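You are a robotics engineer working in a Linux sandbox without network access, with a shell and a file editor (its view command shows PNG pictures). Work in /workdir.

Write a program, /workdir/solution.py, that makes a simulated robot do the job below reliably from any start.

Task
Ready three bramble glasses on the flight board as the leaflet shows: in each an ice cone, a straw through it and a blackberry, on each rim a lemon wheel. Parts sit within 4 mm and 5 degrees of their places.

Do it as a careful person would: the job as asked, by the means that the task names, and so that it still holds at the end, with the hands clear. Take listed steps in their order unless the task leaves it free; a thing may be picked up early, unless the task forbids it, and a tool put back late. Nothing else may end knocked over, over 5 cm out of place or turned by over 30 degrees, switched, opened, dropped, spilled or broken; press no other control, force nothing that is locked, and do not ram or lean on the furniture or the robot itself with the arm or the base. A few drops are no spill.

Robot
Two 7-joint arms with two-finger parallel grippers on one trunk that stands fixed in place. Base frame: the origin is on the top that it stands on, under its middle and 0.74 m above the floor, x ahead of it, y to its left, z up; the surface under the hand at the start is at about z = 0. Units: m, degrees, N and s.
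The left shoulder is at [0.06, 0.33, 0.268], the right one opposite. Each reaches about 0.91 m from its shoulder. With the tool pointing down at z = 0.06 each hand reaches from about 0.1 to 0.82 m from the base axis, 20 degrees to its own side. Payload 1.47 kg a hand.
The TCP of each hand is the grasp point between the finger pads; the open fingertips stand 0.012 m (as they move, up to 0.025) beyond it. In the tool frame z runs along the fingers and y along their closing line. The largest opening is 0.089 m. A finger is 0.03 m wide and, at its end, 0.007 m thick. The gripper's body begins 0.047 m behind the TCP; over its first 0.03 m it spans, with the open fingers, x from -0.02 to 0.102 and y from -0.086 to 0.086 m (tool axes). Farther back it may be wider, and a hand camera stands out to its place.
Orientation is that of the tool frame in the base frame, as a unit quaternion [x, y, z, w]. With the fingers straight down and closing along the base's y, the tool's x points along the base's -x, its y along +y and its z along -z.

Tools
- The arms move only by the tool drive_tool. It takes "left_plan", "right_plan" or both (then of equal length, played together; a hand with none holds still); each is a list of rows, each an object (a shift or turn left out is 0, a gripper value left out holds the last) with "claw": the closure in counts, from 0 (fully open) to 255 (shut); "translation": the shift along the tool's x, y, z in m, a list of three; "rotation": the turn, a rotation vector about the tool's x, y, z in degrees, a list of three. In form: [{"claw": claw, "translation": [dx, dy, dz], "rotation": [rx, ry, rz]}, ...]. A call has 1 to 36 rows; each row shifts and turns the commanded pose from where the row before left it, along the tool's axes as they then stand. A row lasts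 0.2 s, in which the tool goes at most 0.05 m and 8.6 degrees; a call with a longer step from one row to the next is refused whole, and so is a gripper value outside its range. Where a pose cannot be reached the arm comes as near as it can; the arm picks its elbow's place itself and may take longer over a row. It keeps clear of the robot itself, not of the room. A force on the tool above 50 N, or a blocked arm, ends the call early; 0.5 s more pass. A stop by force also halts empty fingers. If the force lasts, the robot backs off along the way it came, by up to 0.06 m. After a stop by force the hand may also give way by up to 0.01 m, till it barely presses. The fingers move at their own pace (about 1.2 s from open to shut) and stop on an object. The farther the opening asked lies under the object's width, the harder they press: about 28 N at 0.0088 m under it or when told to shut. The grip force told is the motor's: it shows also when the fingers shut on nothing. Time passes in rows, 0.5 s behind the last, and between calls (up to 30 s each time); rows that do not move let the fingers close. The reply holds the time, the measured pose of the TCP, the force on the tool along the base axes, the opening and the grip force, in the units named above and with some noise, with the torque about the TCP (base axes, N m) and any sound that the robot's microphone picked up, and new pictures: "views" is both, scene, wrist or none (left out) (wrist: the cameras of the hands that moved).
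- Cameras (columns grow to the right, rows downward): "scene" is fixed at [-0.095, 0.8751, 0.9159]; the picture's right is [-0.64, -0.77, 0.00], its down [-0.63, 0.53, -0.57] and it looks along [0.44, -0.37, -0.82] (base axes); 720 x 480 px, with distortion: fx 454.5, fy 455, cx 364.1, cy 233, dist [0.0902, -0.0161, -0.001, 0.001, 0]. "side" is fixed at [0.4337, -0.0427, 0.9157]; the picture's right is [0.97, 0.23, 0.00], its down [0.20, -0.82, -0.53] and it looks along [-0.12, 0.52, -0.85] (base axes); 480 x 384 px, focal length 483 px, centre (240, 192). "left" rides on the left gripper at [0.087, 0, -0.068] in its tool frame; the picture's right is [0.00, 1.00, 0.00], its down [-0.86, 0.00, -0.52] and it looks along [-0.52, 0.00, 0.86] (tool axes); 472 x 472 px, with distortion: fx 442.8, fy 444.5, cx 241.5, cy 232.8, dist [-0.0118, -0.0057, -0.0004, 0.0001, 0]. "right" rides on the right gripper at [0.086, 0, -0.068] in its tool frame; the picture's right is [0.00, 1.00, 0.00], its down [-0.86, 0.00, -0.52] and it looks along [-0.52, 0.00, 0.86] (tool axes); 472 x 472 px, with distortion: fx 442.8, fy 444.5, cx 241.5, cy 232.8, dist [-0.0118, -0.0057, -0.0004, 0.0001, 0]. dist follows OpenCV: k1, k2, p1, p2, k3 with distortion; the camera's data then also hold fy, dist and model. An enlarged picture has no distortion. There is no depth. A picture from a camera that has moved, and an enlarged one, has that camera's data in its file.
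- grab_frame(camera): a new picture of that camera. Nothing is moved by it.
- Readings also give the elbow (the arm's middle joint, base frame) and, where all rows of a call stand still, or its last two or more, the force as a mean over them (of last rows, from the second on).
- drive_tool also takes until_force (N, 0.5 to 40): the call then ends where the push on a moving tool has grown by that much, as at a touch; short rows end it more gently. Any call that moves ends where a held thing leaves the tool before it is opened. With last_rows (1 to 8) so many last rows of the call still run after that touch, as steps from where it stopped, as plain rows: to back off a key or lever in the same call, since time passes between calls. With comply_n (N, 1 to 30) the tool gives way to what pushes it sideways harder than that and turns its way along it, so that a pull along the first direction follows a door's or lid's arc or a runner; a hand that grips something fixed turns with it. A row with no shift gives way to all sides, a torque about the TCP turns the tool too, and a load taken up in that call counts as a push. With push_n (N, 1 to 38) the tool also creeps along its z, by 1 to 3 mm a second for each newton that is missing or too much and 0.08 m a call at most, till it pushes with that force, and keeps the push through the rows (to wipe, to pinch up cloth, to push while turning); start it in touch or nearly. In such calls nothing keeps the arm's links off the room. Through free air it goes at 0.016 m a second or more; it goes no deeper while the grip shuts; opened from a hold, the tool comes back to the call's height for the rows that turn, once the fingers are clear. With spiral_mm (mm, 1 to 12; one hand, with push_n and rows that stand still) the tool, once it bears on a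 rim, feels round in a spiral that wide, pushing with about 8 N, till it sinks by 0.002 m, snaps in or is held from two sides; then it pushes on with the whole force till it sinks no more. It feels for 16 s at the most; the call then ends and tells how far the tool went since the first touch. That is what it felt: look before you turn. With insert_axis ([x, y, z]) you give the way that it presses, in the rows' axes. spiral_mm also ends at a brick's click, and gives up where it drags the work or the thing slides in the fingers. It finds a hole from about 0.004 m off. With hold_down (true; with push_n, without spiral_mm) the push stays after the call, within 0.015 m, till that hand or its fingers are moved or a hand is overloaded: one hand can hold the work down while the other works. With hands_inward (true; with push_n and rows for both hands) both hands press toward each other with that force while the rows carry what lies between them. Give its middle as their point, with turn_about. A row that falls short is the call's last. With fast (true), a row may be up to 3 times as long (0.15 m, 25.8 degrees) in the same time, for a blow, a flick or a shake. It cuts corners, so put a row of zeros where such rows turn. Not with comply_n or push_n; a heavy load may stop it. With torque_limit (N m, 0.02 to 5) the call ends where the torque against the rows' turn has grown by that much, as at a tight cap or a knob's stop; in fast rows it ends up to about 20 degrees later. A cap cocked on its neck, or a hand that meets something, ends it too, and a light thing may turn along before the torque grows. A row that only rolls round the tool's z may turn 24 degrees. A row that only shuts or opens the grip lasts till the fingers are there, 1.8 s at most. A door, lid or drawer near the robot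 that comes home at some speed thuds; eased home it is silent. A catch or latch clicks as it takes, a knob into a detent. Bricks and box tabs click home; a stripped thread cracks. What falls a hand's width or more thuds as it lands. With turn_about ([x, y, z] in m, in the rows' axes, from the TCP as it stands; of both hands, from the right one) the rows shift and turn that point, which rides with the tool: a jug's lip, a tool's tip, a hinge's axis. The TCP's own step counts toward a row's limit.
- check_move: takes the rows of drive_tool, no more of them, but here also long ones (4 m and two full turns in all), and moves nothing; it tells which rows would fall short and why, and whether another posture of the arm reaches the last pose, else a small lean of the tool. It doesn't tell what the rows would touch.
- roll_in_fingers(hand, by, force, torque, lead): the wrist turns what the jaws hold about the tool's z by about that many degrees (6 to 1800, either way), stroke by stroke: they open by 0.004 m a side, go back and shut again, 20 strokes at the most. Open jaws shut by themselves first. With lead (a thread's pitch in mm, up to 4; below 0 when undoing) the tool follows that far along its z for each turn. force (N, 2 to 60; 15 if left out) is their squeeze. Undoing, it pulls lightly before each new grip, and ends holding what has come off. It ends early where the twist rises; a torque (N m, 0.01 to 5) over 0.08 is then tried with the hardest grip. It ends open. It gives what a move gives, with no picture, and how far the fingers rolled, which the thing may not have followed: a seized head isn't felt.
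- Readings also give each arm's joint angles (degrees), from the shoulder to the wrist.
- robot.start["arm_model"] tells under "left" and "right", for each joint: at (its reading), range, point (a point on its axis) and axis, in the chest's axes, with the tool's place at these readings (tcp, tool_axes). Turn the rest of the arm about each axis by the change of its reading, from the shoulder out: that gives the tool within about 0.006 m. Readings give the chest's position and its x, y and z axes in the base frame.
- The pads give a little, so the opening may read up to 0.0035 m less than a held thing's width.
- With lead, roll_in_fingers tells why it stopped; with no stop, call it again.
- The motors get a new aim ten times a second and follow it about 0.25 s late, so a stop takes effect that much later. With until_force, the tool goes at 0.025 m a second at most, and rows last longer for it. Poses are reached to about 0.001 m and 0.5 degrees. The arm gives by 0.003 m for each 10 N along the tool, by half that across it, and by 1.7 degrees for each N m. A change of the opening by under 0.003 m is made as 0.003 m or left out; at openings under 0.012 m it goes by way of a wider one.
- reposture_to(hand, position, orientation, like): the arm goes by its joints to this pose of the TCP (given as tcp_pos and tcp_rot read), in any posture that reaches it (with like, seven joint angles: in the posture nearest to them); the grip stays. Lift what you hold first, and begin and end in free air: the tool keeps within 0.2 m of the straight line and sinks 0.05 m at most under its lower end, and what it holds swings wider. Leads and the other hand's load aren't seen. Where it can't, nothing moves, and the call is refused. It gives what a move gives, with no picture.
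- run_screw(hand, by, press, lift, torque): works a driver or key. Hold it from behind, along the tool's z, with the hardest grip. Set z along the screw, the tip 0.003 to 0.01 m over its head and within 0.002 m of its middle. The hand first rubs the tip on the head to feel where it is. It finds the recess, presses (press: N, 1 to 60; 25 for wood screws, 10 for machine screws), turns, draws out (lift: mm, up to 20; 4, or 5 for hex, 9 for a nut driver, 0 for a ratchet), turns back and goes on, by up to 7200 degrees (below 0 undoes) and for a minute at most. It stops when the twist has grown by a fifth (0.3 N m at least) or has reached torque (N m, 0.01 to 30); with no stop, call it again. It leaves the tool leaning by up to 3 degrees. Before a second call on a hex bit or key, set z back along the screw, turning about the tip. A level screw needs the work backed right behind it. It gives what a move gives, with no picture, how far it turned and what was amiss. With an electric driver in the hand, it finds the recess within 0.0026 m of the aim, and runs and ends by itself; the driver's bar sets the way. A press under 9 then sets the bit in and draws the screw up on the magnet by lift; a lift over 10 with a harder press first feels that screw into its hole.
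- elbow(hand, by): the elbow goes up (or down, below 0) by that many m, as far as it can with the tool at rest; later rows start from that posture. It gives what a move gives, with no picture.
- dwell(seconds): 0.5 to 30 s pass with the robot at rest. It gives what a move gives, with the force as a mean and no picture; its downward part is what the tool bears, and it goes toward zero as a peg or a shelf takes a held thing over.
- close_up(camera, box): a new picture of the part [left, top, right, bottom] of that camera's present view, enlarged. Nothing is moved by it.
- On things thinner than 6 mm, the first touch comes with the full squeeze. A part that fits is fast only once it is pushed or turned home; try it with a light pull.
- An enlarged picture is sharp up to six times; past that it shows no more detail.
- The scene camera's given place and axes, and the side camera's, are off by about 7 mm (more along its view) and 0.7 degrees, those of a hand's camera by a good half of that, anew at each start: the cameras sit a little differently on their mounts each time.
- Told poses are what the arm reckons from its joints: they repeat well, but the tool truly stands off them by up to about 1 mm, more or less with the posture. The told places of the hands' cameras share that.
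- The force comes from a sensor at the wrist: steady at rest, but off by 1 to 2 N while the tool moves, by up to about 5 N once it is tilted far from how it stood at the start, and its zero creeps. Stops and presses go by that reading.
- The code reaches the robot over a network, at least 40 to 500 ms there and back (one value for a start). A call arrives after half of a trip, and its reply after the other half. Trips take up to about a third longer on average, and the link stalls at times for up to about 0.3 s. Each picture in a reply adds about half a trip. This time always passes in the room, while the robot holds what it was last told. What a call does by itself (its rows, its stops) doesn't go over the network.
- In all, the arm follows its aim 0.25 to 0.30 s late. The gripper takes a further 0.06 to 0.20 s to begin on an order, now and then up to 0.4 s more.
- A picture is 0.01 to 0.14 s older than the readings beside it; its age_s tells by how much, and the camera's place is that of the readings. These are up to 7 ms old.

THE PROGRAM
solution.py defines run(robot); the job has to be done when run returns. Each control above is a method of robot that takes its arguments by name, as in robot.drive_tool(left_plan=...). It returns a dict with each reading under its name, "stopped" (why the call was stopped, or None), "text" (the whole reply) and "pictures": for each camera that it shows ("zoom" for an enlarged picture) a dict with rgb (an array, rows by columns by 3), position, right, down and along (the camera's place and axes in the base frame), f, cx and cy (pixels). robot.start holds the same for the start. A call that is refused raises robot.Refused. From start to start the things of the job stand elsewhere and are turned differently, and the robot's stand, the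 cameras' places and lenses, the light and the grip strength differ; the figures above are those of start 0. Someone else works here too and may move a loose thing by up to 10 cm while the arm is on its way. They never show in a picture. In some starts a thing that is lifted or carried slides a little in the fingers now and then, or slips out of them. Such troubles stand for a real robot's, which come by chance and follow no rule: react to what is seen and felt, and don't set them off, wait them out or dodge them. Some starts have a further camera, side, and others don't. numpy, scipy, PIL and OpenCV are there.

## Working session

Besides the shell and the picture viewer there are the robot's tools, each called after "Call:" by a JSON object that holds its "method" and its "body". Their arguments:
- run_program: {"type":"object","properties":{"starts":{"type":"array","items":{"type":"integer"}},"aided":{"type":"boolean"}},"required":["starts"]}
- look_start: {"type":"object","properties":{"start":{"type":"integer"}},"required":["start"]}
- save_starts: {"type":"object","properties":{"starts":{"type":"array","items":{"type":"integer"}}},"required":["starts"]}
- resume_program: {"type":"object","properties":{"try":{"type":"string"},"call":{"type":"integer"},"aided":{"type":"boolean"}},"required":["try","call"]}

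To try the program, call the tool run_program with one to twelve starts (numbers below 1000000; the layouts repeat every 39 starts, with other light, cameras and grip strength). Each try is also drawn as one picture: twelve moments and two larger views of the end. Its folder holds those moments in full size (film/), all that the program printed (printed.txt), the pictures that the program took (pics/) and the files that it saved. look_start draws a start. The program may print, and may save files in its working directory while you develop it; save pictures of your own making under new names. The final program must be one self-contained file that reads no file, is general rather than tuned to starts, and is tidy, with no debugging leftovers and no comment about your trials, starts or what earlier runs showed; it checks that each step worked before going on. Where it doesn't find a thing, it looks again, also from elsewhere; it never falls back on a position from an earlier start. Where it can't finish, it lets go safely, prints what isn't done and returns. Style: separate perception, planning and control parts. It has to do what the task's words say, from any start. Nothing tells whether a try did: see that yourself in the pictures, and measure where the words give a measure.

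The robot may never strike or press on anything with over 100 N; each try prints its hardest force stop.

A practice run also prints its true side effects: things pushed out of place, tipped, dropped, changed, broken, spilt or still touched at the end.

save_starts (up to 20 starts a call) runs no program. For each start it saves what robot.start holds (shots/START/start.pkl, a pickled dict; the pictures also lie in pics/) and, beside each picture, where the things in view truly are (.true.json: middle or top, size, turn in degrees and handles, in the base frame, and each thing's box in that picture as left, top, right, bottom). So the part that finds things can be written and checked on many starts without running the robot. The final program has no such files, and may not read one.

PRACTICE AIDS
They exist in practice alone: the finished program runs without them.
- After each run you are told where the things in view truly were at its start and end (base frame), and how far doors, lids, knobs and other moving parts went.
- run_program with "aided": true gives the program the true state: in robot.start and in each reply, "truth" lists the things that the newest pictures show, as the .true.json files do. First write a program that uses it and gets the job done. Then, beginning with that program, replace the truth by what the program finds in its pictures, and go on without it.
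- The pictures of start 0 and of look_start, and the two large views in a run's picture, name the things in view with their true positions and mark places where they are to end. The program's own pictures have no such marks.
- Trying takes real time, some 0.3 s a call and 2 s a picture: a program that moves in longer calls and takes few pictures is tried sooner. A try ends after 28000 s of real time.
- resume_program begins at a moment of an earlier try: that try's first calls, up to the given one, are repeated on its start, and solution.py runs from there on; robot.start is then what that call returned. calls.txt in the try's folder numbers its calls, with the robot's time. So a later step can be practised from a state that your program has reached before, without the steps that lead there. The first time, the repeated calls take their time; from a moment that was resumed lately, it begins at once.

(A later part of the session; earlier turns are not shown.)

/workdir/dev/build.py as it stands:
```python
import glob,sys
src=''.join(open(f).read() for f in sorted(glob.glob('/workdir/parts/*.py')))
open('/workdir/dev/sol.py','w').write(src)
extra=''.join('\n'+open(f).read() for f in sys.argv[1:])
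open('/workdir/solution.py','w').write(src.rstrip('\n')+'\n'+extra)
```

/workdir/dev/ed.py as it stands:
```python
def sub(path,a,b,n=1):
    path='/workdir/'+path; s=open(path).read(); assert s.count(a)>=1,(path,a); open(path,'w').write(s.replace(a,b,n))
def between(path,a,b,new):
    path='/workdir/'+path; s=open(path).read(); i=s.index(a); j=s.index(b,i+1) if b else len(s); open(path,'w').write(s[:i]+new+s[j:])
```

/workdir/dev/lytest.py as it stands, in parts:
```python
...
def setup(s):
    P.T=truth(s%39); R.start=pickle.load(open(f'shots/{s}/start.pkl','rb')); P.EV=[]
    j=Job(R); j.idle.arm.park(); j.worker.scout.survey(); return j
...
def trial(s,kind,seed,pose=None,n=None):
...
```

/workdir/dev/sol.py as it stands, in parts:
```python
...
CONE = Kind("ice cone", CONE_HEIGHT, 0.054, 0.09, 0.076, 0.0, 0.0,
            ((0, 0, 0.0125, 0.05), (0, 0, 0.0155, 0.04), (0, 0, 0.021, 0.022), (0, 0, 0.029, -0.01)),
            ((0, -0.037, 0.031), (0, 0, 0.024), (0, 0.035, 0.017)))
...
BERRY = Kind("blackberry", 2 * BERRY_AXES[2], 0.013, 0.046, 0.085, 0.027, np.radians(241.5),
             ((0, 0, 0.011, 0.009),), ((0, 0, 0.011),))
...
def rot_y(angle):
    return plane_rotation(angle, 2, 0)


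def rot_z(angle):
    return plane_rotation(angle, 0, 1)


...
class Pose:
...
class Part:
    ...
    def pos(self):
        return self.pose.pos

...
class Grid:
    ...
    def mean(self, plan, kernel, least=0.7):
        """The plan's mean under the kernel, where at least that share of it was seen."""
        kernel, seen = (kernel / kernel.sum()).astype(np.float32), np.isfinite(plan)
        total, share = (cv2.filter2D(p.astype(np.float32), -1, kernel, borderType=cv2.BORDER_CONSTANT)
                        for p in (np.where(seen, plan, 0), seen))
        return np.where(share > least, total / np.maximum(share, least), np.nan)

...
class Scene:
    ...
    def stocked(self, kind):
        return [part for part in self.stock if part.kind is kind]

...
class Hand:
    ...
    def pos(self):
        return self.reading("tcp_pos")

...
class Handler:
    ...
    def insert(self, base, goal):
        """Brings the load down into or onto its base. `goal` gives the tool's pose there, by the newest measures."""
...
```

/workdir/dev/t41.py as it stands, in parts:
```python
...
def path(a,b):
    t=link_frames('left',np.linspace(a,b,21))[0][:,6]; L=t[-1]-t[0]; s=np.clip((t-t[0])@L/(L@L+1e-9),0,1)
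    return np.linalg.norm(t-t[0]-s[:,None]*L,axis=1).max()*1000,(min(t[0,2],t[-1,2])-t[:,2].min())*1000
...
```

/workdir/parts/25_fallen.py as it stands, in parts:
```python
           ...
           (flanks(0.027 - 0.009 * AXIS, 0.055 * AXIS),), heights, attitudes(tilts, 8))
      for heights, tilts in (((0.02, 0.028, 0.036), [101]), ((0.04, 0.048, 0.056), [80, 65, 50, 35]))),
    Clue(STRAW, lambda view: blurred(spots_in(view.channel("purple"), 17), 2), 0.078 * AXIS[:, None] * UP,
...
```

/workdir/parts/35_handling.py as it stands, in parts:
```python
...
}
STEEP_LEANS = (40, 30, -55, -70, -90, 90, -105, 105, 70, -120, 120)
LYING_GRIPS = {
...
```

```bash
cd /workdir/dev && cat plantest.py | head -90; sed -n 1,200p ../parts/30_planning.py
```

```text
import sys,time,os; os.chdir('/workdir'); sys.path.insert(0,'dev')
import sol; from sol import *; from lay import truth; import pickle
NAMES={'serving glass':GLASS,'ice cone':CONE,'purple straw':STRAW,'lemon wheel':WHEEL,'garnish blackberry':BERRY}
rng=np.random.default_rng(int(os.environ.get('SEED',0)))
def room_of(T,r):
    cy=np.mean([t['centre'][1] for t in T['ice cone']]); r.wall_y=cy+.71
    fx=max(max(t['centre'][0] for t in T['lemon wheel']),max(t['centre'][0] for t in T['garnish blackberry']))+.05
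    r.back_x=fx+.17; r.free_x[:]=r.back_x; r.free_x[(r.YS>cy+.04)&(r.YS<cy+.48)]=fx; r.free_x[r.YS<cy-.2]=fx
    X,Y=np.meshgrid(r.XS,r.YS,indexing='ij'); ok=(X<np.interp(Y,r.YS,r.free_x))&(Y<r.wall_y)
    for n,rad in (('ice cone',.05),('purple straw',.035),('lemon wheel',.04),('garnish blackberry',.04),('serving glass',.04)):
        for t in T[n]: ok&=np.hypot(X-t['centre'][0],Y-t['centre'][1])>rad
    b=T['flight board'][0]; a=np.radians(b['yaw']); u,v=X-b['centre'][0],Y-b['centre'][1]
    ok&=(np.abs(u*np.cos(a)+v*np.sin(a))>.165)|(np.abs(v*np.cos(a)-u*np.sin(a))>.055); r.bare=.005*ndimage.distance_transform_edt(ok)
    r.clutter_y=min(t['centre'][1] for t in T['purple straw'])-.06
class FH(Hand):
    def __init__(s,rig,side): s.side=side; s.camera=Camera(); s.q=np.radians(rig.reply[side+'_joint angles']); s.o=FULL_OPENING
    pos=property(lambda s:link_frames(s.side,s.q)[0][6]); rot=property(lambda s:link_frames(s.side,s.q)[1][6]); posture=property(lambda s:s.q); opening=property(lambda s:s.o)
    def reposture(s,q): s.q=q
    def can_reach(s,p): return True
    def move(s,pos,rot=None,speed=0):
        s.q=follow(s.side,s.q[None],pos[None],(s.rot if rot is None else rot)[None],4)[-1,0]
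        if joint_margin(s.q)<0: EV.append('LIMIT')
    def settle_finely(s,p,r,d): s.move(p,r)
    def feel_toward(s,p,*a): s.move(p); return False
    def set_opening(s,o): s.o=o; return o
    def view(s): return V(s.pose)
class V:
    def __init__(s,t): s.tool=t
    def among(s,p): return s
FH.squeeze=property(lambda s:0); sol.Hand=FH
Handler.sight=lambda *a:True; Handler.learn_skew=lambda *a:None
def sl(s,v):
    s.held=Pose(s.held.pos+rng.normal(0,.0004,3),s.held.rot); s.load.pose=v.tool@s.held
Handler.sight_load=sl
def close(s,g): s.hand.o=np.mean(g.holds); return True
Handler.close=close
def lower(s,t): s.hand.move(t.pos,t.rot); EV.append('%s%d'%(s.hand.side[0],round(np.degrees(np.arcsin(-t.rot[2,0]))))); return True
Handler.lower=lower
sol.fit_gripped=lambda p,v:Fit(p.pose,1,1,[]); sol.flat_of=lambda t,w,l:(EV.append('f30') if l>.3 else 0,rng.uniform(-.26,.26))[1]
def inspect(s,st,kinds):
    side=s.scene.yaw+kinds[-1].bearing; sides=(side-1.1,side+1.1) if kinds[-1].offset else (None,None)
    n=len(s.look_twice(at_height(st.seat,.11),.22,(.45,.3,.6),sides))
    if n<2: EV.append('VIEWS%d'%n)
    return []
Scout.inspect=inspect
def orient(s):
    n=len(s.look_round_board()); s.oriented=True
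    if n<4: EV.append('orient%d'%n)
Scout.orient=orient
def survey(s):
    room_of(T,s.room); b=T['flight board'][0]; s.scene.set_board(Part(BOARD,standing(b['centre'],np.radians(b['yaw']))))
    s.scene.stock=[Part(k,standing(t['centre'],np.radians(t['yaw']))) for n,k in NAMES.items() for t in T[n]]; orient(s); s.scene.surveyed=s.scene.board.pose
Scout.survey=survey
Job.true_cone=lambda s,st:s.worker.handler.shift_cone(st,rng.uniform(0,6.3),.001)
def lbd(s,st):
    try: s.worker.handler.shift_cone(st,s.scene.yaw+BERRY.bearing+np.pi+CONE_FLAT,.001)
    except NoWay: EV.append('TWOFLATS'); s.worker.handler.shift_cone(st,s.scene.yaw+BERRY.bearing+np.pi+2*CONE_FLAT,.002)
Job.let_berry_down=lbd; Scout.examine=lambda *a:True
Scout.take_stock=lambda *a,**k:None
_rec=Job.recover
def rec(s,sb,*a):
    import traceback; EV.append('<%s:%s>'%(s.worker.hand.side[0],[f.name for f in traceback.extract_tb(sb.__traceback__) if f.name not in('work','travel','go_to_best','<lambda>')][:2])); _rec(s,sb,*a)
Job.recover=rec
_next=Job.next_step; LAST=[None]
def nxt(s):
    r=_next(s)
    if r and r[0] is not LAST[0]: EV.append('|'); LAST[0]=r[0]
    return r
Job.next_step=nxt
_sd=Handler.set_down
def sd(s,sp): EV.append('SETDOWN'); _sd(s,sp)
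Handler.set_down=sd
class R:
    Refused=KeyError
for s in map(int,sys.argv[1:] if __name__=='__main__' else []):
    T=truth(s); R.start=pickle.load(open(f'shots/{s}/start.pkl','rb')); EV=[]; t0=time.time()
    try: j=Job(R); j.run(); j.withdraw(); EV+=j.undone()
    except Exception as e: import traceback; EV.append('CRASH '+traceback.format_exc()[-300:])
    print(s,' '.join(EV).replace("'",''),'%ds'%(time.time()-t0),flush=True)
# ======================================================================================
# Planning: the arm's kinematics, its clearance, postures and routes
# ======================================================================================

SHOULDER = {"left": np.array([0.06, 0.33, 0.268]), "right": np.array([0.06, -0.33, 0.268])}
MIRROR = {"left": np.array([1.0, -1.0, 1.0]), "right": np.ones(3)}
JOINT_SIGN = {"left": np.array([-1.0, 1, -1, 1, -1, 1, -1]), "right": np.ones(7)}
JOINT_LOW = np.radians([-175, -116, -175, 30, -175, 6, -175])     # the wrist is never bent through straight
JOINT_HIGH = np.radians([175, 118, 175, 181, 175, 178, 175])
JOINT_REST = np.radians([0, 19, 0, 86, 0, 51, 0])
REST_PULL = 0.058       # the share by which the robot draws a posture toward its rest, as far as the tool's pose allows
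MOST_RISE = 0.2         # of the wrist over the elbow; beyond it, the robot does not keep to the posture asked for
UPPER_ARM = np.array([0.0525, 0.0, 0.293])
FOREARM = np.array([-0.0775, 0.0, 0.3425])
WRIST_TO_TCP = np.array([-0.076, 0.0, 0.247])
CAMERA_IN_TOOL = np.array([0.087, 0.0, -0.068])
CAMERA_SLANT = np.radians(31.1)
FULL_OPENING = 0.0888
COLUMN_RADIUS, COLUMN_TOP = 0.066, 0.31
CARRY_TILT = np.radians(10)

# Balls that cover the right arm's links: link, centre in the link's frame, radius.
ARM_BALLS = np.array([
    [1, 0, .066, .04, .055], [1, 0, .062, .11, .055], [1, 0, 0, .16, .05],
    [2, 0, 0, .22, .052], [2, .0525, .01, .293, .056],
    [3, 0, -.072, 0, .05], [3, -.035, -.072, .045, .048], [3, -.07, -.066, .09, .048],
    [3, -.0775, 0, .1, .047], [3, -.0775, 0, .145, .045], [3, -.0775, 0, .19, .044],
    [4, 0, -.025, -.12, .037], [4, 0, -.055, -.08, .035], [4, 0, -.06, -.04, .035], [4, 0, -.06, 0, .038],
    [5, 0, 0, 0, .042], [5, -.076, 0, -.02, .044], [5, -.076, 0, .025, .042], [5, -.076, 0, .07, .042]])
ARM_LINKS = ARM_BALLS[:, 0].astype(int)
MAST_BALLS = np.array([[0.05, 0, 0.06, 0.04], [0, 0, 0.04, 0.055], [-0.12, 0, 0.78, 0.12]]
                      + [[-0.2 * z + 0.01, 0, z, 0.04] for z in np.arange(0.1, 0.72, 0.05)])


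def fingertip_reach(opening):
    """How far the fingertips stand beyond the TCP at this opening."""
    swing = (opening / 2 - 0.0095) / 0.055
    return 0.025 - 0.055 * (1 - np.sqrt(1 - swing ** 2))


def hand_balls(opening):
    """Balls (x, y, z, radius in the tool frame) that cover the hand at this opening."""
    half, tip, share = opening / 2, fingertip_reach(opening), opening / FULL_OPENING
    joint = np.array([0, half + 0.012, tip - 0.048])
    knuckle = np.array([0, 0.048 + 0.032 * share, -0.039 - 0.031 * share ** 1.3])
    finger = ([[x, half + 0.0035, tip - 0.005, 0.005] for x in (-0.011, 0, 0.011)]
              + [[x, half + 0.006, tip - d, 0.008] for x in (-0.008, 0.008) for d in (0.018, 0.032)]
              + [[*joint, 0.014], [*(joint + knuckle) / 2, 0.011], [*knuckle, 0.011]]
              + [[x, y, -0.058, 0.012] for x in (-0.009, 0.017) for y in (0.007, 0.024, 0.042)]
              + [[0.004, 0.026, -0.072, 0.026], [0, 0.02, -0.105, 0.034], [0, 0.012, -0.14, 0.038]])
    middle = [[0.004, 0, -0.071, 0.025], [-0.043, 0, -0.092, 0.021], [-0.043, 0, -0.11, 0.021],
              [0.091, 0, -0.083, 0.02], [0.05, 0, -0.115, 0.011], [0.068, 0, -0.104, 0.011]]
    return np.vstack([finger, np.array(finger) * [1, -1, 1, 1], middle])


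def link_frames(side, q):
    """Origins (..., 7, 3) and axes (..., 7, 3, 3) of the links; the last is the tool."""
    q = np.asarray(q) * JOINT_SIGN[side]
    axes, r = [], np.eye(3)
    for k in range(7):
        r = r @ (rot_y(q[..., k]) if k % 2 else rot_z(q[..., k] + np.pi * (k == 6)))
        axes.append(r)
    shoulder = np.broadcast_to(SHOULDER[side], q.shape[:-1] + (3,))
    elbow = shoulder + axes[2] @ UPPER_ARM
    wrist = elbow + axes[3] @ FOREARM
    tcp = wrist + axes[5] @ WRIST_TO_TCP
    return np.stack([shoulder] * 3 + [elbow, wrist, wrist, tcp], -2), np.stack(axes, -3)


def postures(side, pos, rot):
    """Joint angles (n, 7) that put the tool at this pose, one set for each few degrees of wrist roll."""
    q7 = np.radians(np.arange(-168.0, 169.0, 4.0))
    r6 = rot @ rot_z(-q7 - np.pi)
    reach = pos - r6 @ WRIST_TO_TCP - SHOULDER[side]
    a, b = np.linalg.norm(UPPER_ARM), np.linalg.norm(FOREARM)
    found = []
    with np.errstate(invalid="ignore"):
        q4 = (np.arccos(((reach ** 2).sum(1) - a * a - b * b) / (2 * a * b))
              + np.arctan2(UPPER_ARM[0], UPPER_ARM[2]) - np.arctan2(FOREARM[0], FOREARM[2]))
        d4 = rot_y(-q4) @ UPPER_ARM + FOREARM
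        d6 = np.einsum("nji,nj->ni", r6, reach)
        spread = np.arccos(d4[:, 2] / np.hypot(d6[:, 0], d6[:, 2]))
        for q6 in -np.arctan2(d6[:, 0], d6[:, 2]) + np.array([spread, -spread]):
            d5 = np.einsum("nij,nj->ni", rot_y(q6), d6)
            q5 = np.arctan2(0, d4[:, 0]) - bearing(d5)
            r3 = r6 @ rot_y(-q6) @ rot_z(-q5) @ rot_y(-q4)
            for s in (1, -1):
                q1 = np.arctan2(s * r3[:, 1, 2], s * r3[:, 0, 2])
                q2 = s * np.arccos(np.clip(r3[:, 2, 2], -1, 1))
                q3 = np.arctan2(s * r3[:, 2, 1], -s * r3[:, 2, 0])
                found.append(np.stack([q1, q2, q3, q4, wrap(q5), wrap(q6), q7], 1))
    q = np.concatenate(found) * JOINT_SIGN[side]
    return q[joint_margin(q) > 0]


def joint_margin(q):
    return np.minimum(q - JOINT_LOW, JOINT_HIGH - q).min(-1)


def jacobians(side, origins, axes):
    """How the tool shifts and turns with each joint (n, 7, 6), for these link frames."""
    joint_axes = np.stack([axes[:, k, :, 2 - k % 2] for k in range(7)], 1) * JOINT_SIGN[side][:, None]
    return np.concatenate([np.cross(joint_axes, origins[:, 6:] - origins), joint_axes], 2)


def posture_to_ask(side, q):
    """The posture to ask the robot for, such that its pull toward the rest brings it to q."""
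    free = np.linalg.svd(jacobians(side, *link_frames(side, q[None]))[0])[0][:, 6]
    return np.clip(q - REST_PULL * free * (free @ (JOINT_REST - q)), JOINT_LOW, JOINT_HIGH)


def follow(side, q, pos, rot, steps):
    """Postures (steps, n, 7) that the arm's own control takes along straight lines to the poses."""
    origins, axes = link_frames(side, q)
    start, turn = origins[:, 6], rotvec_of(rot @ axes[:, 6].swapaxes(1, 2))
    first, path = axes[:, 6], []
    for share in np.arange(1, steps + 1) / steps:
        for _ in range(2):
            origins, axes = link_frames(side, q)
            jacobian = jacobians(side, origins, axes)
            error = np.hstack([start + share * (pos - start) - origins[:, 6],
                               rotvec_of(matrix_of(share * turn) @ first @ axes[:, 6].swapaxes(1, 2))])
            normal = jacobian.swapaxes(1, 2) @ jacobian + 1e-6 * np.eye(6)
            q = q + (jacobian @ np.linalg.solve(normal, error[..., None]))[..., 0]
        path.append(q)


def follow_through(side, q, poses):
    """The postures (n, 7) that the arm's own control takes from q through the poses."""
    path = [q]
    for pos, rot in poses:
        path += list(follow(side, path[-1][None], pos[None], rot[None], 6)[:, 0])


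def arm_balls(side, q, hand):
    """Centres (n, k, 3) and radii (k) of the balls of the arm and of `hand` in postures q (n, 7)."""
    origins, axes = link_frames(side, q)
    links = origins[:, ARM_LINKS] + np.einsum("nkij,kj->nki", axes[:, ARM_LINKS], ARM_BALLS[:, 1:4] * MIRROR[side])
    tool = origins[:, 6:] + hand[:, :3] @ axes[:, 6].swapaxes(1, 2)
    return np.concatenate([links, tool], 1), np.r_[ARM_BALLS[:, 4], hand[:, 3]]


def ball_gaps(centres, radii, others, other_radii):
    """The least gap (n) between two sets of balls."""
    square = ((centres ** 2).sum(-1)[..., None] + (others ** 2).sum(-1)[..., None, :]
              - 2 * centres @ others.swapaxes(-1, -2))
    return (np.sqrt(np.maximum(square, 0)) - radii[:, None] - other_radii).min((-1, -2))


def post_gaps(centres, radii, posts):
    """The least gap (n) between balls and upright cylinders (x, y, radius, top) that stand on the table."""
    out = np.hypot(centres[..., 0, None] - posts[:, 0], centres[..., 1, None] - posts[:, 1]) - posts[:, 2]
    over = centres[..., 2, None] - posts[:, 3]
    gap = np.hypot(np.maximum(out, 0), np.maximum(over, 0)) + np.minimum(np.maximum(out, over), 0)
    return (gap.min(-1) - radii).min(-1)


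@dataclass
class Space:
    """What one arm has to keep clear of."""
    side: str
    room: "Room"
    posts: np.ndarray       # the job's things, as upright cylinders
    other_arm: np.ndarray   # balls

    def room_gap(self, centres, radii):
        gap = self.room.gap(centres, radii)
        return np.minimum(gap, post_gaps(centres, radii, self.posts)) if len(self.posts) else gap

    def hand_gap(self, pos, rot, hand):
        """Clearance (n) of the hand alone at tool poses (n, 3), (n, 3, 3)."""
        centres = pos[:, None] + hand[:, :3] @ rot.swapaxes(1, 2)
        return np.minimum(self.room_gap(centres, hand[:, 3]), self.column_gap(centres, hand[:, 3]) - 0.014)

    def column_gap(self, centres, radii):
        return post_gaps(centres, radii, np.array([[*s[:2], COLUMN_RADIUS, COLUMN_TOP] for s in SHOULDER.values()]))

    def gap(self, q, hand, links_only=False):
        """Clearance (n) of the whole arm in postures (n, 7); `links_only` leaves out hand against room."""
        centres, radii = arm_balls(self.side, q, hand)
        link = np.r_[ARM_LINKS, np.full(len(hand), 6)]
        fixed = np.vstack([MAST_BALLS, self.other_arm])
        heights = link_frames(self.side, q)[0][..., 2]

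        def pick(mask):
            return centres[:, mask], radii[mask]

        gaps = [self.room_gap(*pick(link < 6)) - 0.012,
                self.room.wall_y - (centres[..., 1] + radii)[:, link <= 3].max(1) - 0.045,
                self.column_gap(*pick((link >= 3) & (link < 6))) + 0.004,
                self.column_gap(*pick(link == 6)) - 0.014,
                ball_gaps(*pick(link >= 2), fixed[:, :3], fixed[:, 3]) - 0.01,
                ball_gaps(*pick((link == 4) | (link == 5)), *pick(link <= 2)) + 0.002,
                ball_gaps(*pick(link == 6), *pick(link <= 2)) - 0.037,
                ball_gaps(*pick(link == 6), *pick(link == 3)),
                joint_margin(q) * 0.15 - 0.006,
                MOST_RISE - (heights[:, 4] - heights[:, 3])]
        if not links_only:
```

```bash
cd /workdir/dev && cat > t52.py <<'P'
from lytest import *
# cones leaning on the leaflet, at various tilts
for s in (6,0,2,11,20):
    for tilt,dy,yaw in ((51,0,0),(70,-.1,.5),(40,.05,-.4)):
        j=setup(s); sc=j.scene; y=np.mean([p.pos[1] for p in sc.stocked(BERRY)])+.07+dy; fx=np.interp(y,sc.room.YS,sc.room.free_x); t=np.radians(tilt)
        h=.05*np.cos(t)+.028*np.sin(t); top=h+.05*np.cos(t)-.011*np.sin(t)
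        x=fx+.57*top-(.05*np.sin(t)+.011*np.cos(t))*np.cos(yaw)
        if s==6 and tilt==51: print(x,y,fx)
        trial(s,CONE,1,Pose(np.array([x,y,h]),rot_z(yaw)@rot_y(t)),2)
P
timeout 580 python3 t52.py
```

```text
0.49562198428196197 0.5740000000000001 0.498
6 1 ice cone [0.5  0.57] mouth 0 wall 1.04 OK SETDOWN l0 2s
6 1 ice cone [0.48 0.47] mouth 29 wall 1.04 OK SETDOWN SETDOWN l0 9s
6 1 ice cone [0.51 0.62] mouth -23 wall 1.04 FAIL <l:[trial, bring]> <l:[trial, bring]> <l:[trial, bring]> <l:[trial, bring]> <l:[trial, bring]> <l:[trial, bring]> 37s
0 1 ice cone [0.53 0.52] mouth 0 wall 1.01 OK SETDOWN l0 2s
0 1 ice cone [0.52 0.42] mouth 29 wall 1.01 OK SETDOWN SETDOWN l0 10s
0 1 ice cone [0.55 0.57] mouth -23 wall 1.01 FAIL <l:[trial, bring]> <l:[trial, bring]> <l:[trial, bring]> <l:[trial, bring]> <l:[trial, bring]> <l:[trial, bring]> 42s
2 1 ice cone [0.52 0.  ] mouth 0 wall 0.49 OK SETDOWN l0 4s
2 1 ice cone [ 0.5 -0.1] mouth 29 wall 0.49 OK SETDOWN SETDOWN l0 34s
2 1 ice cone [0.53 0.05] mouth -23 wall 0.49 FAIL <l:[trial, bring]> <l:[trial, bring]> <l:[trial, bring]> <l:[trial, bring]> <l:[trial, bring]> <l:[trial, bring]> 135s
11 1 ice cone [0.51 0.01] mouth 0 wall 0.50 OK SETDOWN l0 3s
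11 1 ice cone [ 0.5  -0.09] mouth 29 wall 0.50 OK SETDOWN SETDOWN l0 19s
11 1 ice cone [0.52 0.06] mouth -23 wall 0.50 FAIL <l:[trial, bring]> <l:[trial, bring]> <l:[trial, bring]> <l:[trial, bring]> <l:[trial, bring]> <l:[trial, bring]> 101s
20 1 ice cone [0.54 0.23] mouth 0 wall 0.70 OK SETDOWN l0 4s
20 1 ice cone [0.53 0.13] mouth 29 wall 0.70 OK SETDOWN SETDOWN l0 19s
20 1 ice cone [0.56 0.28] mouth -23 wall 0.70 FAIL <l:[trial, bring]> <l:[trial, bring]> <l:[trial, bring]> <l:[trial, bring]> <l:[trial, bring]> <l:[trial, bring]> 85s
```

```bash
cd /workdir && python3 - <<'P'
import sys; sys.path.insert(0,'dev')
from ed import *
sub('parts/35_handling.py','STEEP_LEANS = (40, 30, -55, -70, -90','STEEP_LEANS = (40, 30, -55, 55, -70, -90')
P
python3 dev/build.py dev/debug.py; cd dev; sed -i 's/for tilt,dy,yaw in .*/for tilt,dy,yaw in ((40,.05,-.4),(30,0,.2)):/; s/for s in (6,0,2,11,20)/for s in (6,0,20)/' t52.py; timeout 580 python3 t52.py
```

```text
6 1 ice cone [0.51 0.62] mouth -23 wall 1.04 FAIL <l:[trial, bring]> <l:[trial, bring]> <l:[trial, bring]> <l:[trial, bring]> <l:[trial, bring]> <l:[trial, bring]> 41s
6 1 ice cone [0.52 0.57] mouth 11 wall 1.04 FAIL <l:[trial, bring]> <l:[trial, bring]> <l:[trial, bring]> <l:[trial, bring]> <l:[trial, bring]> <l:[trial, bring]> 0s
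0 1 ice cone [0.55 0.57] mouth -23 wall 1.01 FAIL <l:[trial, bring]> <l:[trial, bring]> <l:[trial, bring]> <l:[trial, bring]> <l:[trial, bring]> <l:[trial, bring]> 43s
0 1 ice cone [0.55 0.52] mouth 11 wall 1.01 FAIL <l:[trial, bring]> <l:[trial, bring]> <l:[trial, bring]> <l:[trial, bring]> <l:[trial, bring]> <l:[trial, bring]> 0s
20 1 ice cone [0.56 0.28] mouth -23 wall 0.70 FAIL <l:[trial, bring]> <l:[trial, bring]> <l:[trial, bring]> <l:[trial, bring]> <l:[trial, bring]> <l:[trial, bring]> 98s
20 1 ice cone [0.57 0.23] mouth 11 wall 0.70 FAIL <l:[trial, bring]> <l:[trial, bring]> <l:[trial, bring]> <l:[trial, bring]> <l:[trial, bring]> <l:[trial, bring]> 0s
```

```bash
cd /workdir && python3 - <<'P'
import sys; sys.path.insert(0,'dev')
from ed import *
sub('parts/35_handling.py','STEEP_LEANS = (40, 30, -55, 55, -70, -90','STEEP_LEANS = (40, 30, -55, -70, -90')
sub('parts/25_fallen.py','[80, 65, 50, 35]','[80, 65, 50]')
P
python3 dev/build.py dev/debug.py
```

```text
(no output)
```

Call:
{"method": "run_program", "body": {"starts": [86,87,88,89,90,91,92,93], "aided": true}}

```text
start 86: the program ran to its end; ended at 2138 s after 1399 calls; force stops 0; side effects: none; picture: runs/075_start86/film.png
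truly, at the start (base frame, m): flight board middle [0.288, 0.083, 0.009], turned -96.0 degrees; serving glass middle [0.284, 0.329, 0.048], turned -84.0 degrees; ice cone middle [0.257, -0.177, 0.054], turned -91.0 degrees; purple straw middle [0.394, -0.285, 0.088], turned -108.0 degrees; garnish blackberry middle [0.438, 0.053, 0.013], turned -13.0 degrees; lemon wheel middle [0.413, 0.236, 0.032], turned 9.0 degrees; serving glass middle [0.53, 0.373, 0.048], turned -116.0 degrees; ice cone middle [0.347, -0.179, 0.054], turned -21.0 degrees; purple straw middle [0.437, -0.299, 0.088], turned -107.0 degrees; garnish blackberry middle [0.436, 0.007, 0.013], turned -4.0 degrees; lemon wheel middle [0.42, 0.191, 0.032], turned 9.0 degrees; serving glass middle [0.195, 0.439, 0.048], turned 102.0 degrees; ice cone middle [0.437, -0.18, 0.054], turned 49.0 degrees; purple straw middle [0.48, -0.313, 0.088], turned -108.0 degrees; garnish blackberry middle [0.434, -0.039, 0.013], turned 5.0 degrees; lemon wheel middle [0.427, 0.147, 0.032], turned 9.0 degrees
truly, at the end (base frame, m): flight board middle [0.288, 0.083, 0.009], turned -96.0 degrees; serving glass middle [0.299, 0.192, 0.059], turned -105.0 degrees; ice cone middle [0.3, 0.192, 0.076], turned -48.0 degrees; purple straw middle [0.299, 0.192, 0.106], turned 8.0 degrees; garnish blackberry middle [0.277, 0.206, 0.08], turned 60.0 degrees; lemon wheel middle [0.295, -0.061, 0.105], turned -61.0 degrees; serving glass middle [0.277, -0.027, 0.059], turned 177.0 degrees; ice cone middle [0.288, 0.082, 0.076], turned 10.0 degrees; purple straw middle [0.287, 0.083, 0.106], turned -7.0 degrees; garnish blackberry middle [0.266, 0.098, 0.085], turned 56.0 degrees; lemon wheel middle [0.317, 0.157, 0.105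], turned 118.0 degrees; serving glass middle [0.289, 0.082, 0.059], turned 21.0 degrees; ice cone middle [0.277, -0.026, 0.076], turned 11.0 degrees; purple straw middle [0.276, -0.026, 0.106], turned -66.0 degrees; garnish blackberry middle [0.254, -0.013, 0.085], turned 54.0 degrees; lemon wheel middle [0.307, 0.048, 0.105], turned 118.0 degrees
Not done: the blackberry of seat 1 is not seen to be in its place.

start 87: the program ran to its end; ended at 2108 s after 1233 calls; force stops 0; side effects: none; picture: runs/075_start87/film.png
truly, at the start (base frame, m): flight board middle [0.215, 0.028, 0.009], turned 112.0 degrees; serving glass middle [0.25, 0.277, 0.048], turned -73.0 degrees; ice cone middle [0.3, -0.22, 0.054], turned -90.0 degrees; purple straw middle [0.402, -0.328, 0.088], turned -108.0 degrees; garnish blackberry middle [0.435, 0.005, 0.013], turned -19.0 degrees; lemon wheel middle [0.38, 0.197, 0.032], turned 2.0 degrees; serving glass middle [0.375, 0.328, 0.048], turned -72.0 degrees; ice cone middle [0.39, -0.22, 0.054], turned -20.0 degrees; purple straw middle [0.445, -0.341, 0.088], turned -108.0 degrees; garnish blackberry middle [0.428, -0.041, 0.013], turned -10.0 degrees; lemon wheel middle [0.381, 0.152, 0.032], turned 2.0 degrees; serving glass middle [0.511, 0.439, 0.048], turned -73.0 degrees; ice cone middle [0.48, -0.22, 0.054], turned 50.0 degrees; purple straw middle [0.488, -0.355, 0.088], turned -108.0 degrees; garnish blackberry middle [0.421, -0.086, 0.013], turned -1.0 degrees; lemon wheel middle [0.382, 0.107, 0.032], turned 2.0 degrees
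truly, at the end (base frame, m): flight board middle [0.216, 0.028, 0.009], turned 112.0 degrees; serving glass middle [0.175, 0.13, 0.059], turned -111.0 degrees; ice cone middle [0.175, 0.13, 0.076], turned 7.0 degrees; purple straw middle [0.173, 0.13, 0.106], turned 34.0 degrees; garnish blackberry middle [0.149, 0.133, 0.086], turned 81.0 degrees; lemon wheel middle [0.289, -0.095, 0.105], turned -34.0 degrees; serving glass middle [0.216, 0.028, 0.059], turned -104.0 degrees; ice cone middle [0.216, 0.029, 0.076], turned 39.0 degrees; purple straw middle [0.215, 0.028, 0.106], turned -42.0 degrees; garnish blackberry middle [0.19, 0.032, 0.085], turned 86.0 degrees; lemon wheel middle [0.208, 0.109, 0.105], turned -34.0 degrees; serving glass middle [0.256, -0.073, 0.059], turned -112.0 degrees; ice cone middle [0.255, -0.073, 0.076], turned -21.0 degrees; purple straw middle [0.255, -0.074, 0.106], turned -52.0 degrees; garnish blackberry middle [0.23, -0.071, 0.086], turned 80.0 degrees; lemon wheel middle [0.249, 0.006, 0.105], turned -34.0 degrees
All three glasses are ready.

start 88: the program ran to its end; ended at 1605 s after 1382 calls; force stops 0; side effects: none; picture: runs/075_start88/film.png
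truly, at the start (base frame, m): flight board middle [0.291, 0.016, 0.009], turned -103.0 degrees; serving glass middle [0.085, 0.206, 0.048], turned 173.0 degrees; ice cone middle [0.268, -0.225, 0.054], turned -89.0 degrees; purple straw middle [0.231, -0.319, 0.088], turned -99.0 degrees; garnish blackberry middle [0.461, -0.006, 0.013], turned -15.0 degrees; lemon wheel middle [0.469, 0.164, 0.032], turned -17.0 degrees; serving glass middle [0.427, 0.394, 0.048], turned 110.0 degrees; ice cone middle [0.358, -0.224, 0.054], turned -19.0 degrees; purple straw middle [0.275, -0.326, 0.088], turned -99.0 degrees; garnish blackberry middle [0.456, -0.051, 0.013], turned -6.0 degrees; lemon wheel middle [0.456, 0.121, 0.032], turned -17.0 degrees; serving glass middle [0.246, 0.358, 0.048], turned 73.0 degrees; ice cone middle [0.448, -0.222, 0.054], turned 51.0 degrees; purple straw middle [0.32, -0.334, 0.088], turned -99.0 degrees; garnish blackberry middle [0.452, -0.097, 0.013], turned 3.0 degrees; lemon wheel middle [0.443, 0.078, 0.032], turned -17.0 degrees
truly, at the end (base frame, m): flight board middle [0.291, 0.016, 0.009], turned -103.0 degrees; serving glass middle [0.291, 0.015, 0.059], turned 114.0 degrees; ice cone middle [0.291, 0.016, 0.076], turned -58.0 degrees; purple straw middle [0.315, 0.123, 0.106], turned -28.0 degrees; garnish blackberry middle [0.297, 0.14, 0.085], turned 46.0 degrees; lemon wheel middle [0.28, -0.129, 0.105], turned -69.0 degrees; serving glass middle [0.265, -0.093, 0.059], turned 22.0 degrees; ice cone middle [0.316, 0.123, 0.076], turned 33.0 degrees; purple straw middle [0.29, 0.016, 0.106], turned 1.0 degrees; garnish blackberry middle [0.272, 0.034, 0.086], turned 47.0 degrees; lemon wheel middle [0.305, -0.02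, 0.105], turned -69.0 degrees; serving glass middle [0.317, 0.122, 0.059], turned 12.0 degrees; ice cone middle [0.266, -0.092, 0.076], turned 3.0 degrees; purple straw middle [0.265, -0.092, 0.106], turned -142.0 degrees; garnish blackberry middle [0.246, -0.075, 0.085], turned 50.0 degrees; lemon wheel middle [0.331, 0.086, 0.105], turned -69.0 degrees
All three glasses are ready.

start 89: the program ran to its end; ended at 1807 s after 1495 calls; force stops 0; side effects: none; picture: runs/075_start89/film.png
truly, at the start (base frame, m): flight board middle [0.326, 0.033, 0.009], turned 92.0 degrees; serving glass middle [0.099, 0.211, 0.048], turned 16.0 degrees; ice cone middle [0.28, -0.205, 0.054], turned -93.0 degrees; purple straw middle [0.233, -0.345, 0.088], turned -105.0 degrees; garnish blackberry middle [0.453, -0.01, 0.013], turned -5.0 degrees; lemon wheel middle [0.445, 0.189, 0.032], turned -8.0 degrees; serving glass middle [0.485, 0.289, 0.048], turned 101.0 degrees; ice cone middle [0.37, -0.21, 0.054], turned -23.0 degrees; purple straw middle [0.277, -0.356, 0.088], turned -105.0 degrees; garnish blackberry middle [0.457, -0.055, 0.013], turned 4.0 degrees; lemon wheel middle [0.438, 0.144, 0.032], turned -8.0 degrees; serving glass middle [0.245, 0.382, 0.048], turned 18.0 degrees; ice cone middle [0.46, -0.214, 0.054], turned 47.0 degrees; purple straw middle [0.32, -0.368, 0.088], turned -105.0 degrees; garnish blackberry middle [0.461, -0.101, 0.013], turned 13.0 degrees; lemon wheel middle [0.432, 0.099, 0.032], turned -8.0 degrees
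truly, at the end (base frame, m): flight board middle [0.326, 0.033, 0.009], turned 92.0 degrees; serving glass middle [0.323, 0.142, 0.059], turned -42.0 degrees; ice cone middle [0.322, 0.141, 0.076], turned -42.0 degrees; purple straw middle [0.321, 0.142, 0.106], turned 31.0 degrees; garnish blackberry middle [0.298, 0.153, 0.083], turned 60.0 degrees; lemon wheel middle [0.354, -0.109, 0.105], turned -53.0 degrees; serving glass middle [0.331, -0.078, 0.059], turned 43.0 degrees; ice cone middle [0.327, 0.033, 0.076], turned -42.0 degrees; purple straw middle [0.326, 0.033, 0.106], turned -12.0 degrees; garnish blackberry middle [0.303, 0.044, 0.085], turned 60.0 degrees; lemon wheel middle [0.346, 0.11, 0.105], turned -54.0 degrees; serving glass middle [0.327, 0.032, 0.059], turned -69.0 degrees; ice cone middle [0.331, -0.077, 0.076], turned 49.0 degrees; purple straw middle [0.33, -0.077, 0.106], turned -28.0 degrees; garnish blackberry middle [0.308, -0.066, 0.085], turned 62.0 degrees; lemon wheel middle [0.351, 0.001, 0.105], turned -54.0 degrees
All three glasses are ready.

start 90: the program ran to its end; ended at 1840 s after 1331 calls; force stops 0; side effects: none; picture: runs/075_start90/film.png
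truly, at the start (base frame, m): flight board middle [0.18, 0.104, 0.009], turned 97.0 degrees; serving glass middle [0.238, 0.383, 0.048], turned 102.0 degrees; ice cone middle [0.277, -0.166, 0.054], turned -96.0 degrees; purple straw middle [0.227, -0.313, 0.088], turned -91.0 degrees; garnish blackberry middle [0.453, 0.106, 0.013], turned 15.0 degrees; lemon wheel middle [0.484, 0.278, 0.032], turned -6.0 degrees; serving glass middle [0.336, 0.167, 0.048], turned 33.0 degrees; ice cone middle [0.367, -0.175, 0.054], turned -26.0 degrees; purple straw middle [0.272, -0.314, 0.088], turned -91.0 degrees; garnish blackberry middle [0.472, 0.064, 0.013], turned 24.0 degrees; lemon wheel middle [0.48, 0.234, 0.032], turned -6.0 degrees; serving glass middle [0.489, 0.414, 0.048], turned 165.0 degrees; ice cone middle [0.456, -0.185, 0.054], turned 44.0 degrees; purple straw middle [0.317, -0.316, 0.088], turned -91.0 degrees; garnish blackberry middle [0.491, 0.022, 0.013], turned 33.0 degrees; lemon wheel middle [0.475, 0.189, 0.032], turned -6.0 degrees
truly, at the end (base frame, m): flight board middle [0.18, 0.104, 0.009], turned 97.0 degrees; serving glass middle [0.166, 0.214, 0.059], turned 50.0 degrees; ice cone middle [0.166, 0.214, 0.076], turned -96.0 degrees; purple straw middle [0.165, 0.214, 0.106], turned -143.0 degrees; garnish blackberry middle [0.141, 0.223, 0.085], turned -117.0 degrees; lemon wheel middle [0.221, -0.033, 0.105], turned -47.0 degrees; serving glass middle [0.181, 0.104, 0.059], turned -42.0 degrees; ice cone middle [0.181, 0.104, 0.076], turned -7.0 degrees; purple straw middle [0.179, 0.103, 0.106], turned 24.0 degrees; garnish blackberry middle [0.156, 0.113, 0.087], turned 68.0 degrees; lemon wheel middle [0.207, 0.075, 0.105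], turned -48.0 degrees; serving glass middle [0.195, -0.004, 0.059], turned 98.0 degrees; ice cone middle [0.194, -0.003, 0.076], turned 55.0 degrees; purple straw middle [0.193, -0.003, 0.106], turned -146.0 degrees; garnish blackberry middle [0.169, 0.005, 0.087], turned 65.0 degrees; lemon wheel middle [0.191, 0.185, 0.105], turned -48.0 degrees
All three glasses are ready.

start 91: the program ran to its end; ended at 1709 s after 1296 calls; force stops 0; side effects: none; picture: runs/075_start91/film.png
truly, at the start (base frame, m): flight board middle [0.239, 0.056, 0.009], turned 108.0 degrees; serving glass middle [0.219, 0.318, 0.048], turned -91.0 degrees; ice cone middle [0.199, -0.212, 0.054], turned -89.0 degrees; purple straw middle [0.386, -0.314, 0.088], turned -122.0 degrees; garnish blackberry middle [0.418, 0.012, 0.013], turned -18.0 degrees; lemon wheel middle [0.444, 0.174, 0.032], turned -22.0 degrees; serving glass middle [0.458, 0.285, 0.048], turned -55.0 degrees; ice cone middle [0.289, -0.21, 0.054], turned -19.0 degrees; purple straw middle [0.425, -0.338, 0.088], turned -122.0 degrees; garnish blackberry middle [0.412, -0.033, 0.013], turned -9.0 degrees; lemon wheel middle [0.427, 0.133, 0.032], turned -22.0 degrees; serving glass middle [0.38, 0.415, 0.048], turned 19.0 degrees; ice cone middle [0.379, -0.209, 0.054], turned 51.0 degrees; purple straw middle [0.463, -0.361, 0.088], turned -122.0 degrees; garnish blackberry middle [0.406, -0.079, 0.013], turned 0.0 degrees; lemon wheel middle [0.41, 0.091, 0.032], turned -22.0 degrees
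truly, at the end (base frame, m): flight board middle [0.239, 0.056, 0.009], turned 108.0 degrees; serving glass middle [0.204, 0.16, 0.059], turned -125.0 degrees; ice cone middle [0.204, 0.159, 0.076], turned -26.0 degrees; purple straw middle [0.205, 0.159, 0.106], turned 12.0 degrees; garnish blackberry middle [0.23, 0.155, 0.085], turned 83.0 degrees; lemon wheel middle [0.242, -0.025, 0.105], turned -38.0 degrees; serving glass middle [0.238, 0.055, 0.059], turned -84.0 degrees; ice cone middle [0.239, 0.055, 0.076], turned 3.0 degrees; purple straw middle [0.24, 0.055, 0.106], turned -74.0 degrees; garnish blackberry middle [0.264, 0.05, 0.086], turned -97.0 degrees; lemon wheel middle [0.207, 0.08, 0.105], turned -38.0 degrees; serving glass middle [0.272, -0.049, 0.059], turned -8.0 degrees; ice cone middle [0.272, -0.049, 0.076], turned 94.0 degrees; purple straw middle [0.273, -0.049, 0.106], turned -75.0 degrees; garnish blackberry middle [0.298, -0.054, 0.086], turned -106.0 degrees; lemon wheel middle [0.173, 0.184, 0.105], turned -38.0 degrees
All three glasses are ready.

start 92: the program ran to its end; ended at 1454 s after 1285 calls; force stops 0; side effects: none; picture: runs/075_start92/film.png
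truly, at the start (base frame, m): flight board middle [0.262, 0.024, 0.009], turned 95.0 degrees; serving glass middle [0.179, 0.263, 0.048], turned -157.0 degrees; ice cone middle [0.276, -0.235, 0.054], turned -91.0 degrees; purple straw middle [0.324, -0.343, 0.088], turned -102.0 degrees; garnish blackberry middle [0.407, 0.0, 0.013], turned -2.0 degrees; lemon wheel middle [0.385, 0.221, 0.032], turned 25.0 degrees; serving glass middle [0.532, 0.35, 0.048], turned -19.0 degrees; ice cone middle [0.366, -0.235, 0.054], turned -21.0 degrees; purple straw middle [0.368, -0.352, 0.088], turned -102.0 degrees; garnish blackberry middle [0.413, -0.046, 0.013], turned 7.0 degrees; lemon wheel middle [0.404, 0.18, 0.032], turned 25.0 degrees; serving glass middle [0.276, 0.39, 0.048], turned 153.0 degrees; ice cone middle [0.456, -0.236, 0.054], turned 49.0 degrees; purple straw middle [0.412, -0.362, 0.088], turned -102.0 degrees; garnish blackberry middle [0.419, -0.092, 0.013], turned 16.0 degrees; lemon wheel middle [0.423, 0.139, 0.032], turned 25.0 degrees
truly, at the end (base frame, m): flight board middle [0.262, 0.024, 0.009], turned 94.0 degrees; serving glass middle [0.254, 0.133, 0.059], turned 146.0 degrees; ice cone middle [0.253, 0.134, 0.076], turned -39.0 degrees; purple straw middle [0.252, 0.133, 0.106], turned 20.0 degrees; garnish blackberry middle [0.23, 0.146, 0.086], turned 67.0 degrees; lemon wheel middle [0.297, -0.117, 0.105], turned -51.0 degrees; serving glass middle [0.272, -0.086, 0.059], turned -89.0 degrees; ice cone middle [0.262, 0.025, 0.076], turned 20.0 degrees; purple straw middle [0.261, 0.024, 0.106], turned -37.0 degrees; garnish blackberry middle [0.238, 0.035, 0.085], turned 64.0 degrees; lemon wheel middle [0.279, 0.104, 0.105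], turned -51.0 degrees; serving glass middle [0.263, 0.024, 0.059], turned 98.0 degrees; ice cone middle [0.272, -0.086, 0.076], turned 111.0 degrees; purple straw middle [0.271, -0.086, 0.106], turned -52.0 degrees; garnish blackberry middle [0.248, -0.075, 0.086], turned 64.0 degrees; lemon wheel middle [0.288, -0.006, 0.105], turned -51.0 degrees
All three glasses are ready.

start 93: the program ran to its end; ended at 1594 s after 1349 calls; force stops 0; side effects: none; picture: runs/075_start93/film.png
truly, at the start (base frame, m): flight board middle [0.287, 0.066, 0.009], turned -96.0 degrees; serving glass middle [0.118, 0.153, 0.048], turned -101.0 degrees; ice cone middle [0.188, -0.171, 0.054], turned -91.0 degrees; purple straw middle [0.35, -0.301, 0.088], turned -97.0 degrees; garnish blackberry middle [0.41, 0.036, 0.013], turned -10.0 degrees; lemon wheel middle [0.415, 0.201, 0.032], turned -7.0 degrees; serving glass middle [0.221, 0.326, 0.048], turned 87.0 degrees; ice cone middle [0.278, -0.173, 0.054], turned -21.0 degrees; purple straw middle [0.394, -0.306, 0.088], turned -97.0 degrees; garnish blackberry middle [0.41, -0.01, 0.013], turned -1.0 degrees; lemon wheel middle [0.41, 0.156, 0.032], turned -7.0 degrees; serving glass middle [0.467, 0.372, 0.048], turned -26.0 degrees; ice cone middle [0.368, -0.174, 0.054], turned 49.0 degrees; purple straw middle [0.439, -0.311, 0.088], turned -97.0 degrees; garnish blackberry middle [0.41, -0.056, 0.013], turned 8.0 degrees; lemon wheel middle [0.405, 0.112, 0.032], turned -7.0 degrees
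truly, at the end (base frame, m): flight board middle [0.287, 0.065, 0.009], turned -96.0 degrees; serving glass middle [0.288, 0.064, 0.059], turned -111.0 degrees; ice cone middle [0.276, -0.044, 0.076], turned -80.0 degrees; purple straw middle [0.298, 0.174, 0.106], turned 16.0 degrees; garnish blackberry middle [0.278, 0.188, 0.087], turned 54.0 degrees; lemon wheel middle [0.295, -0.079, 0.105], turned -61.0 degrees; serving glass middle [0.3, 0.173, 0.059], turned 34.0 degrees; ice cone middle [0.299, 0.174, 0.076], turned 40.0 degrees; purple straw middle [0.287, 0.065, 0.106], turned -152.0 degrees; garnish blackberry middle [0.266, 0.08, 0.085], turned 58.0 degrees; lemon wheel middle [0.318, 0.139, 0.105], turned -62.0 degrees; serving glass middle [0.277, -0.045, 0.059], turned -91.0 degrees; ice cone middle [0.288, 0.065, 0.076], turned 73.0 degrees; purple straw middle [0.275, -0.043, 0.106], turned -162.0 degrees; garnish blackberry middle [0.254, -0.03, 0.087], turned 55.0 degrees; lemon wheel middle [0.307, 0.03, 0.105], turned -62.0 degrees
All three glasses are ready.
```

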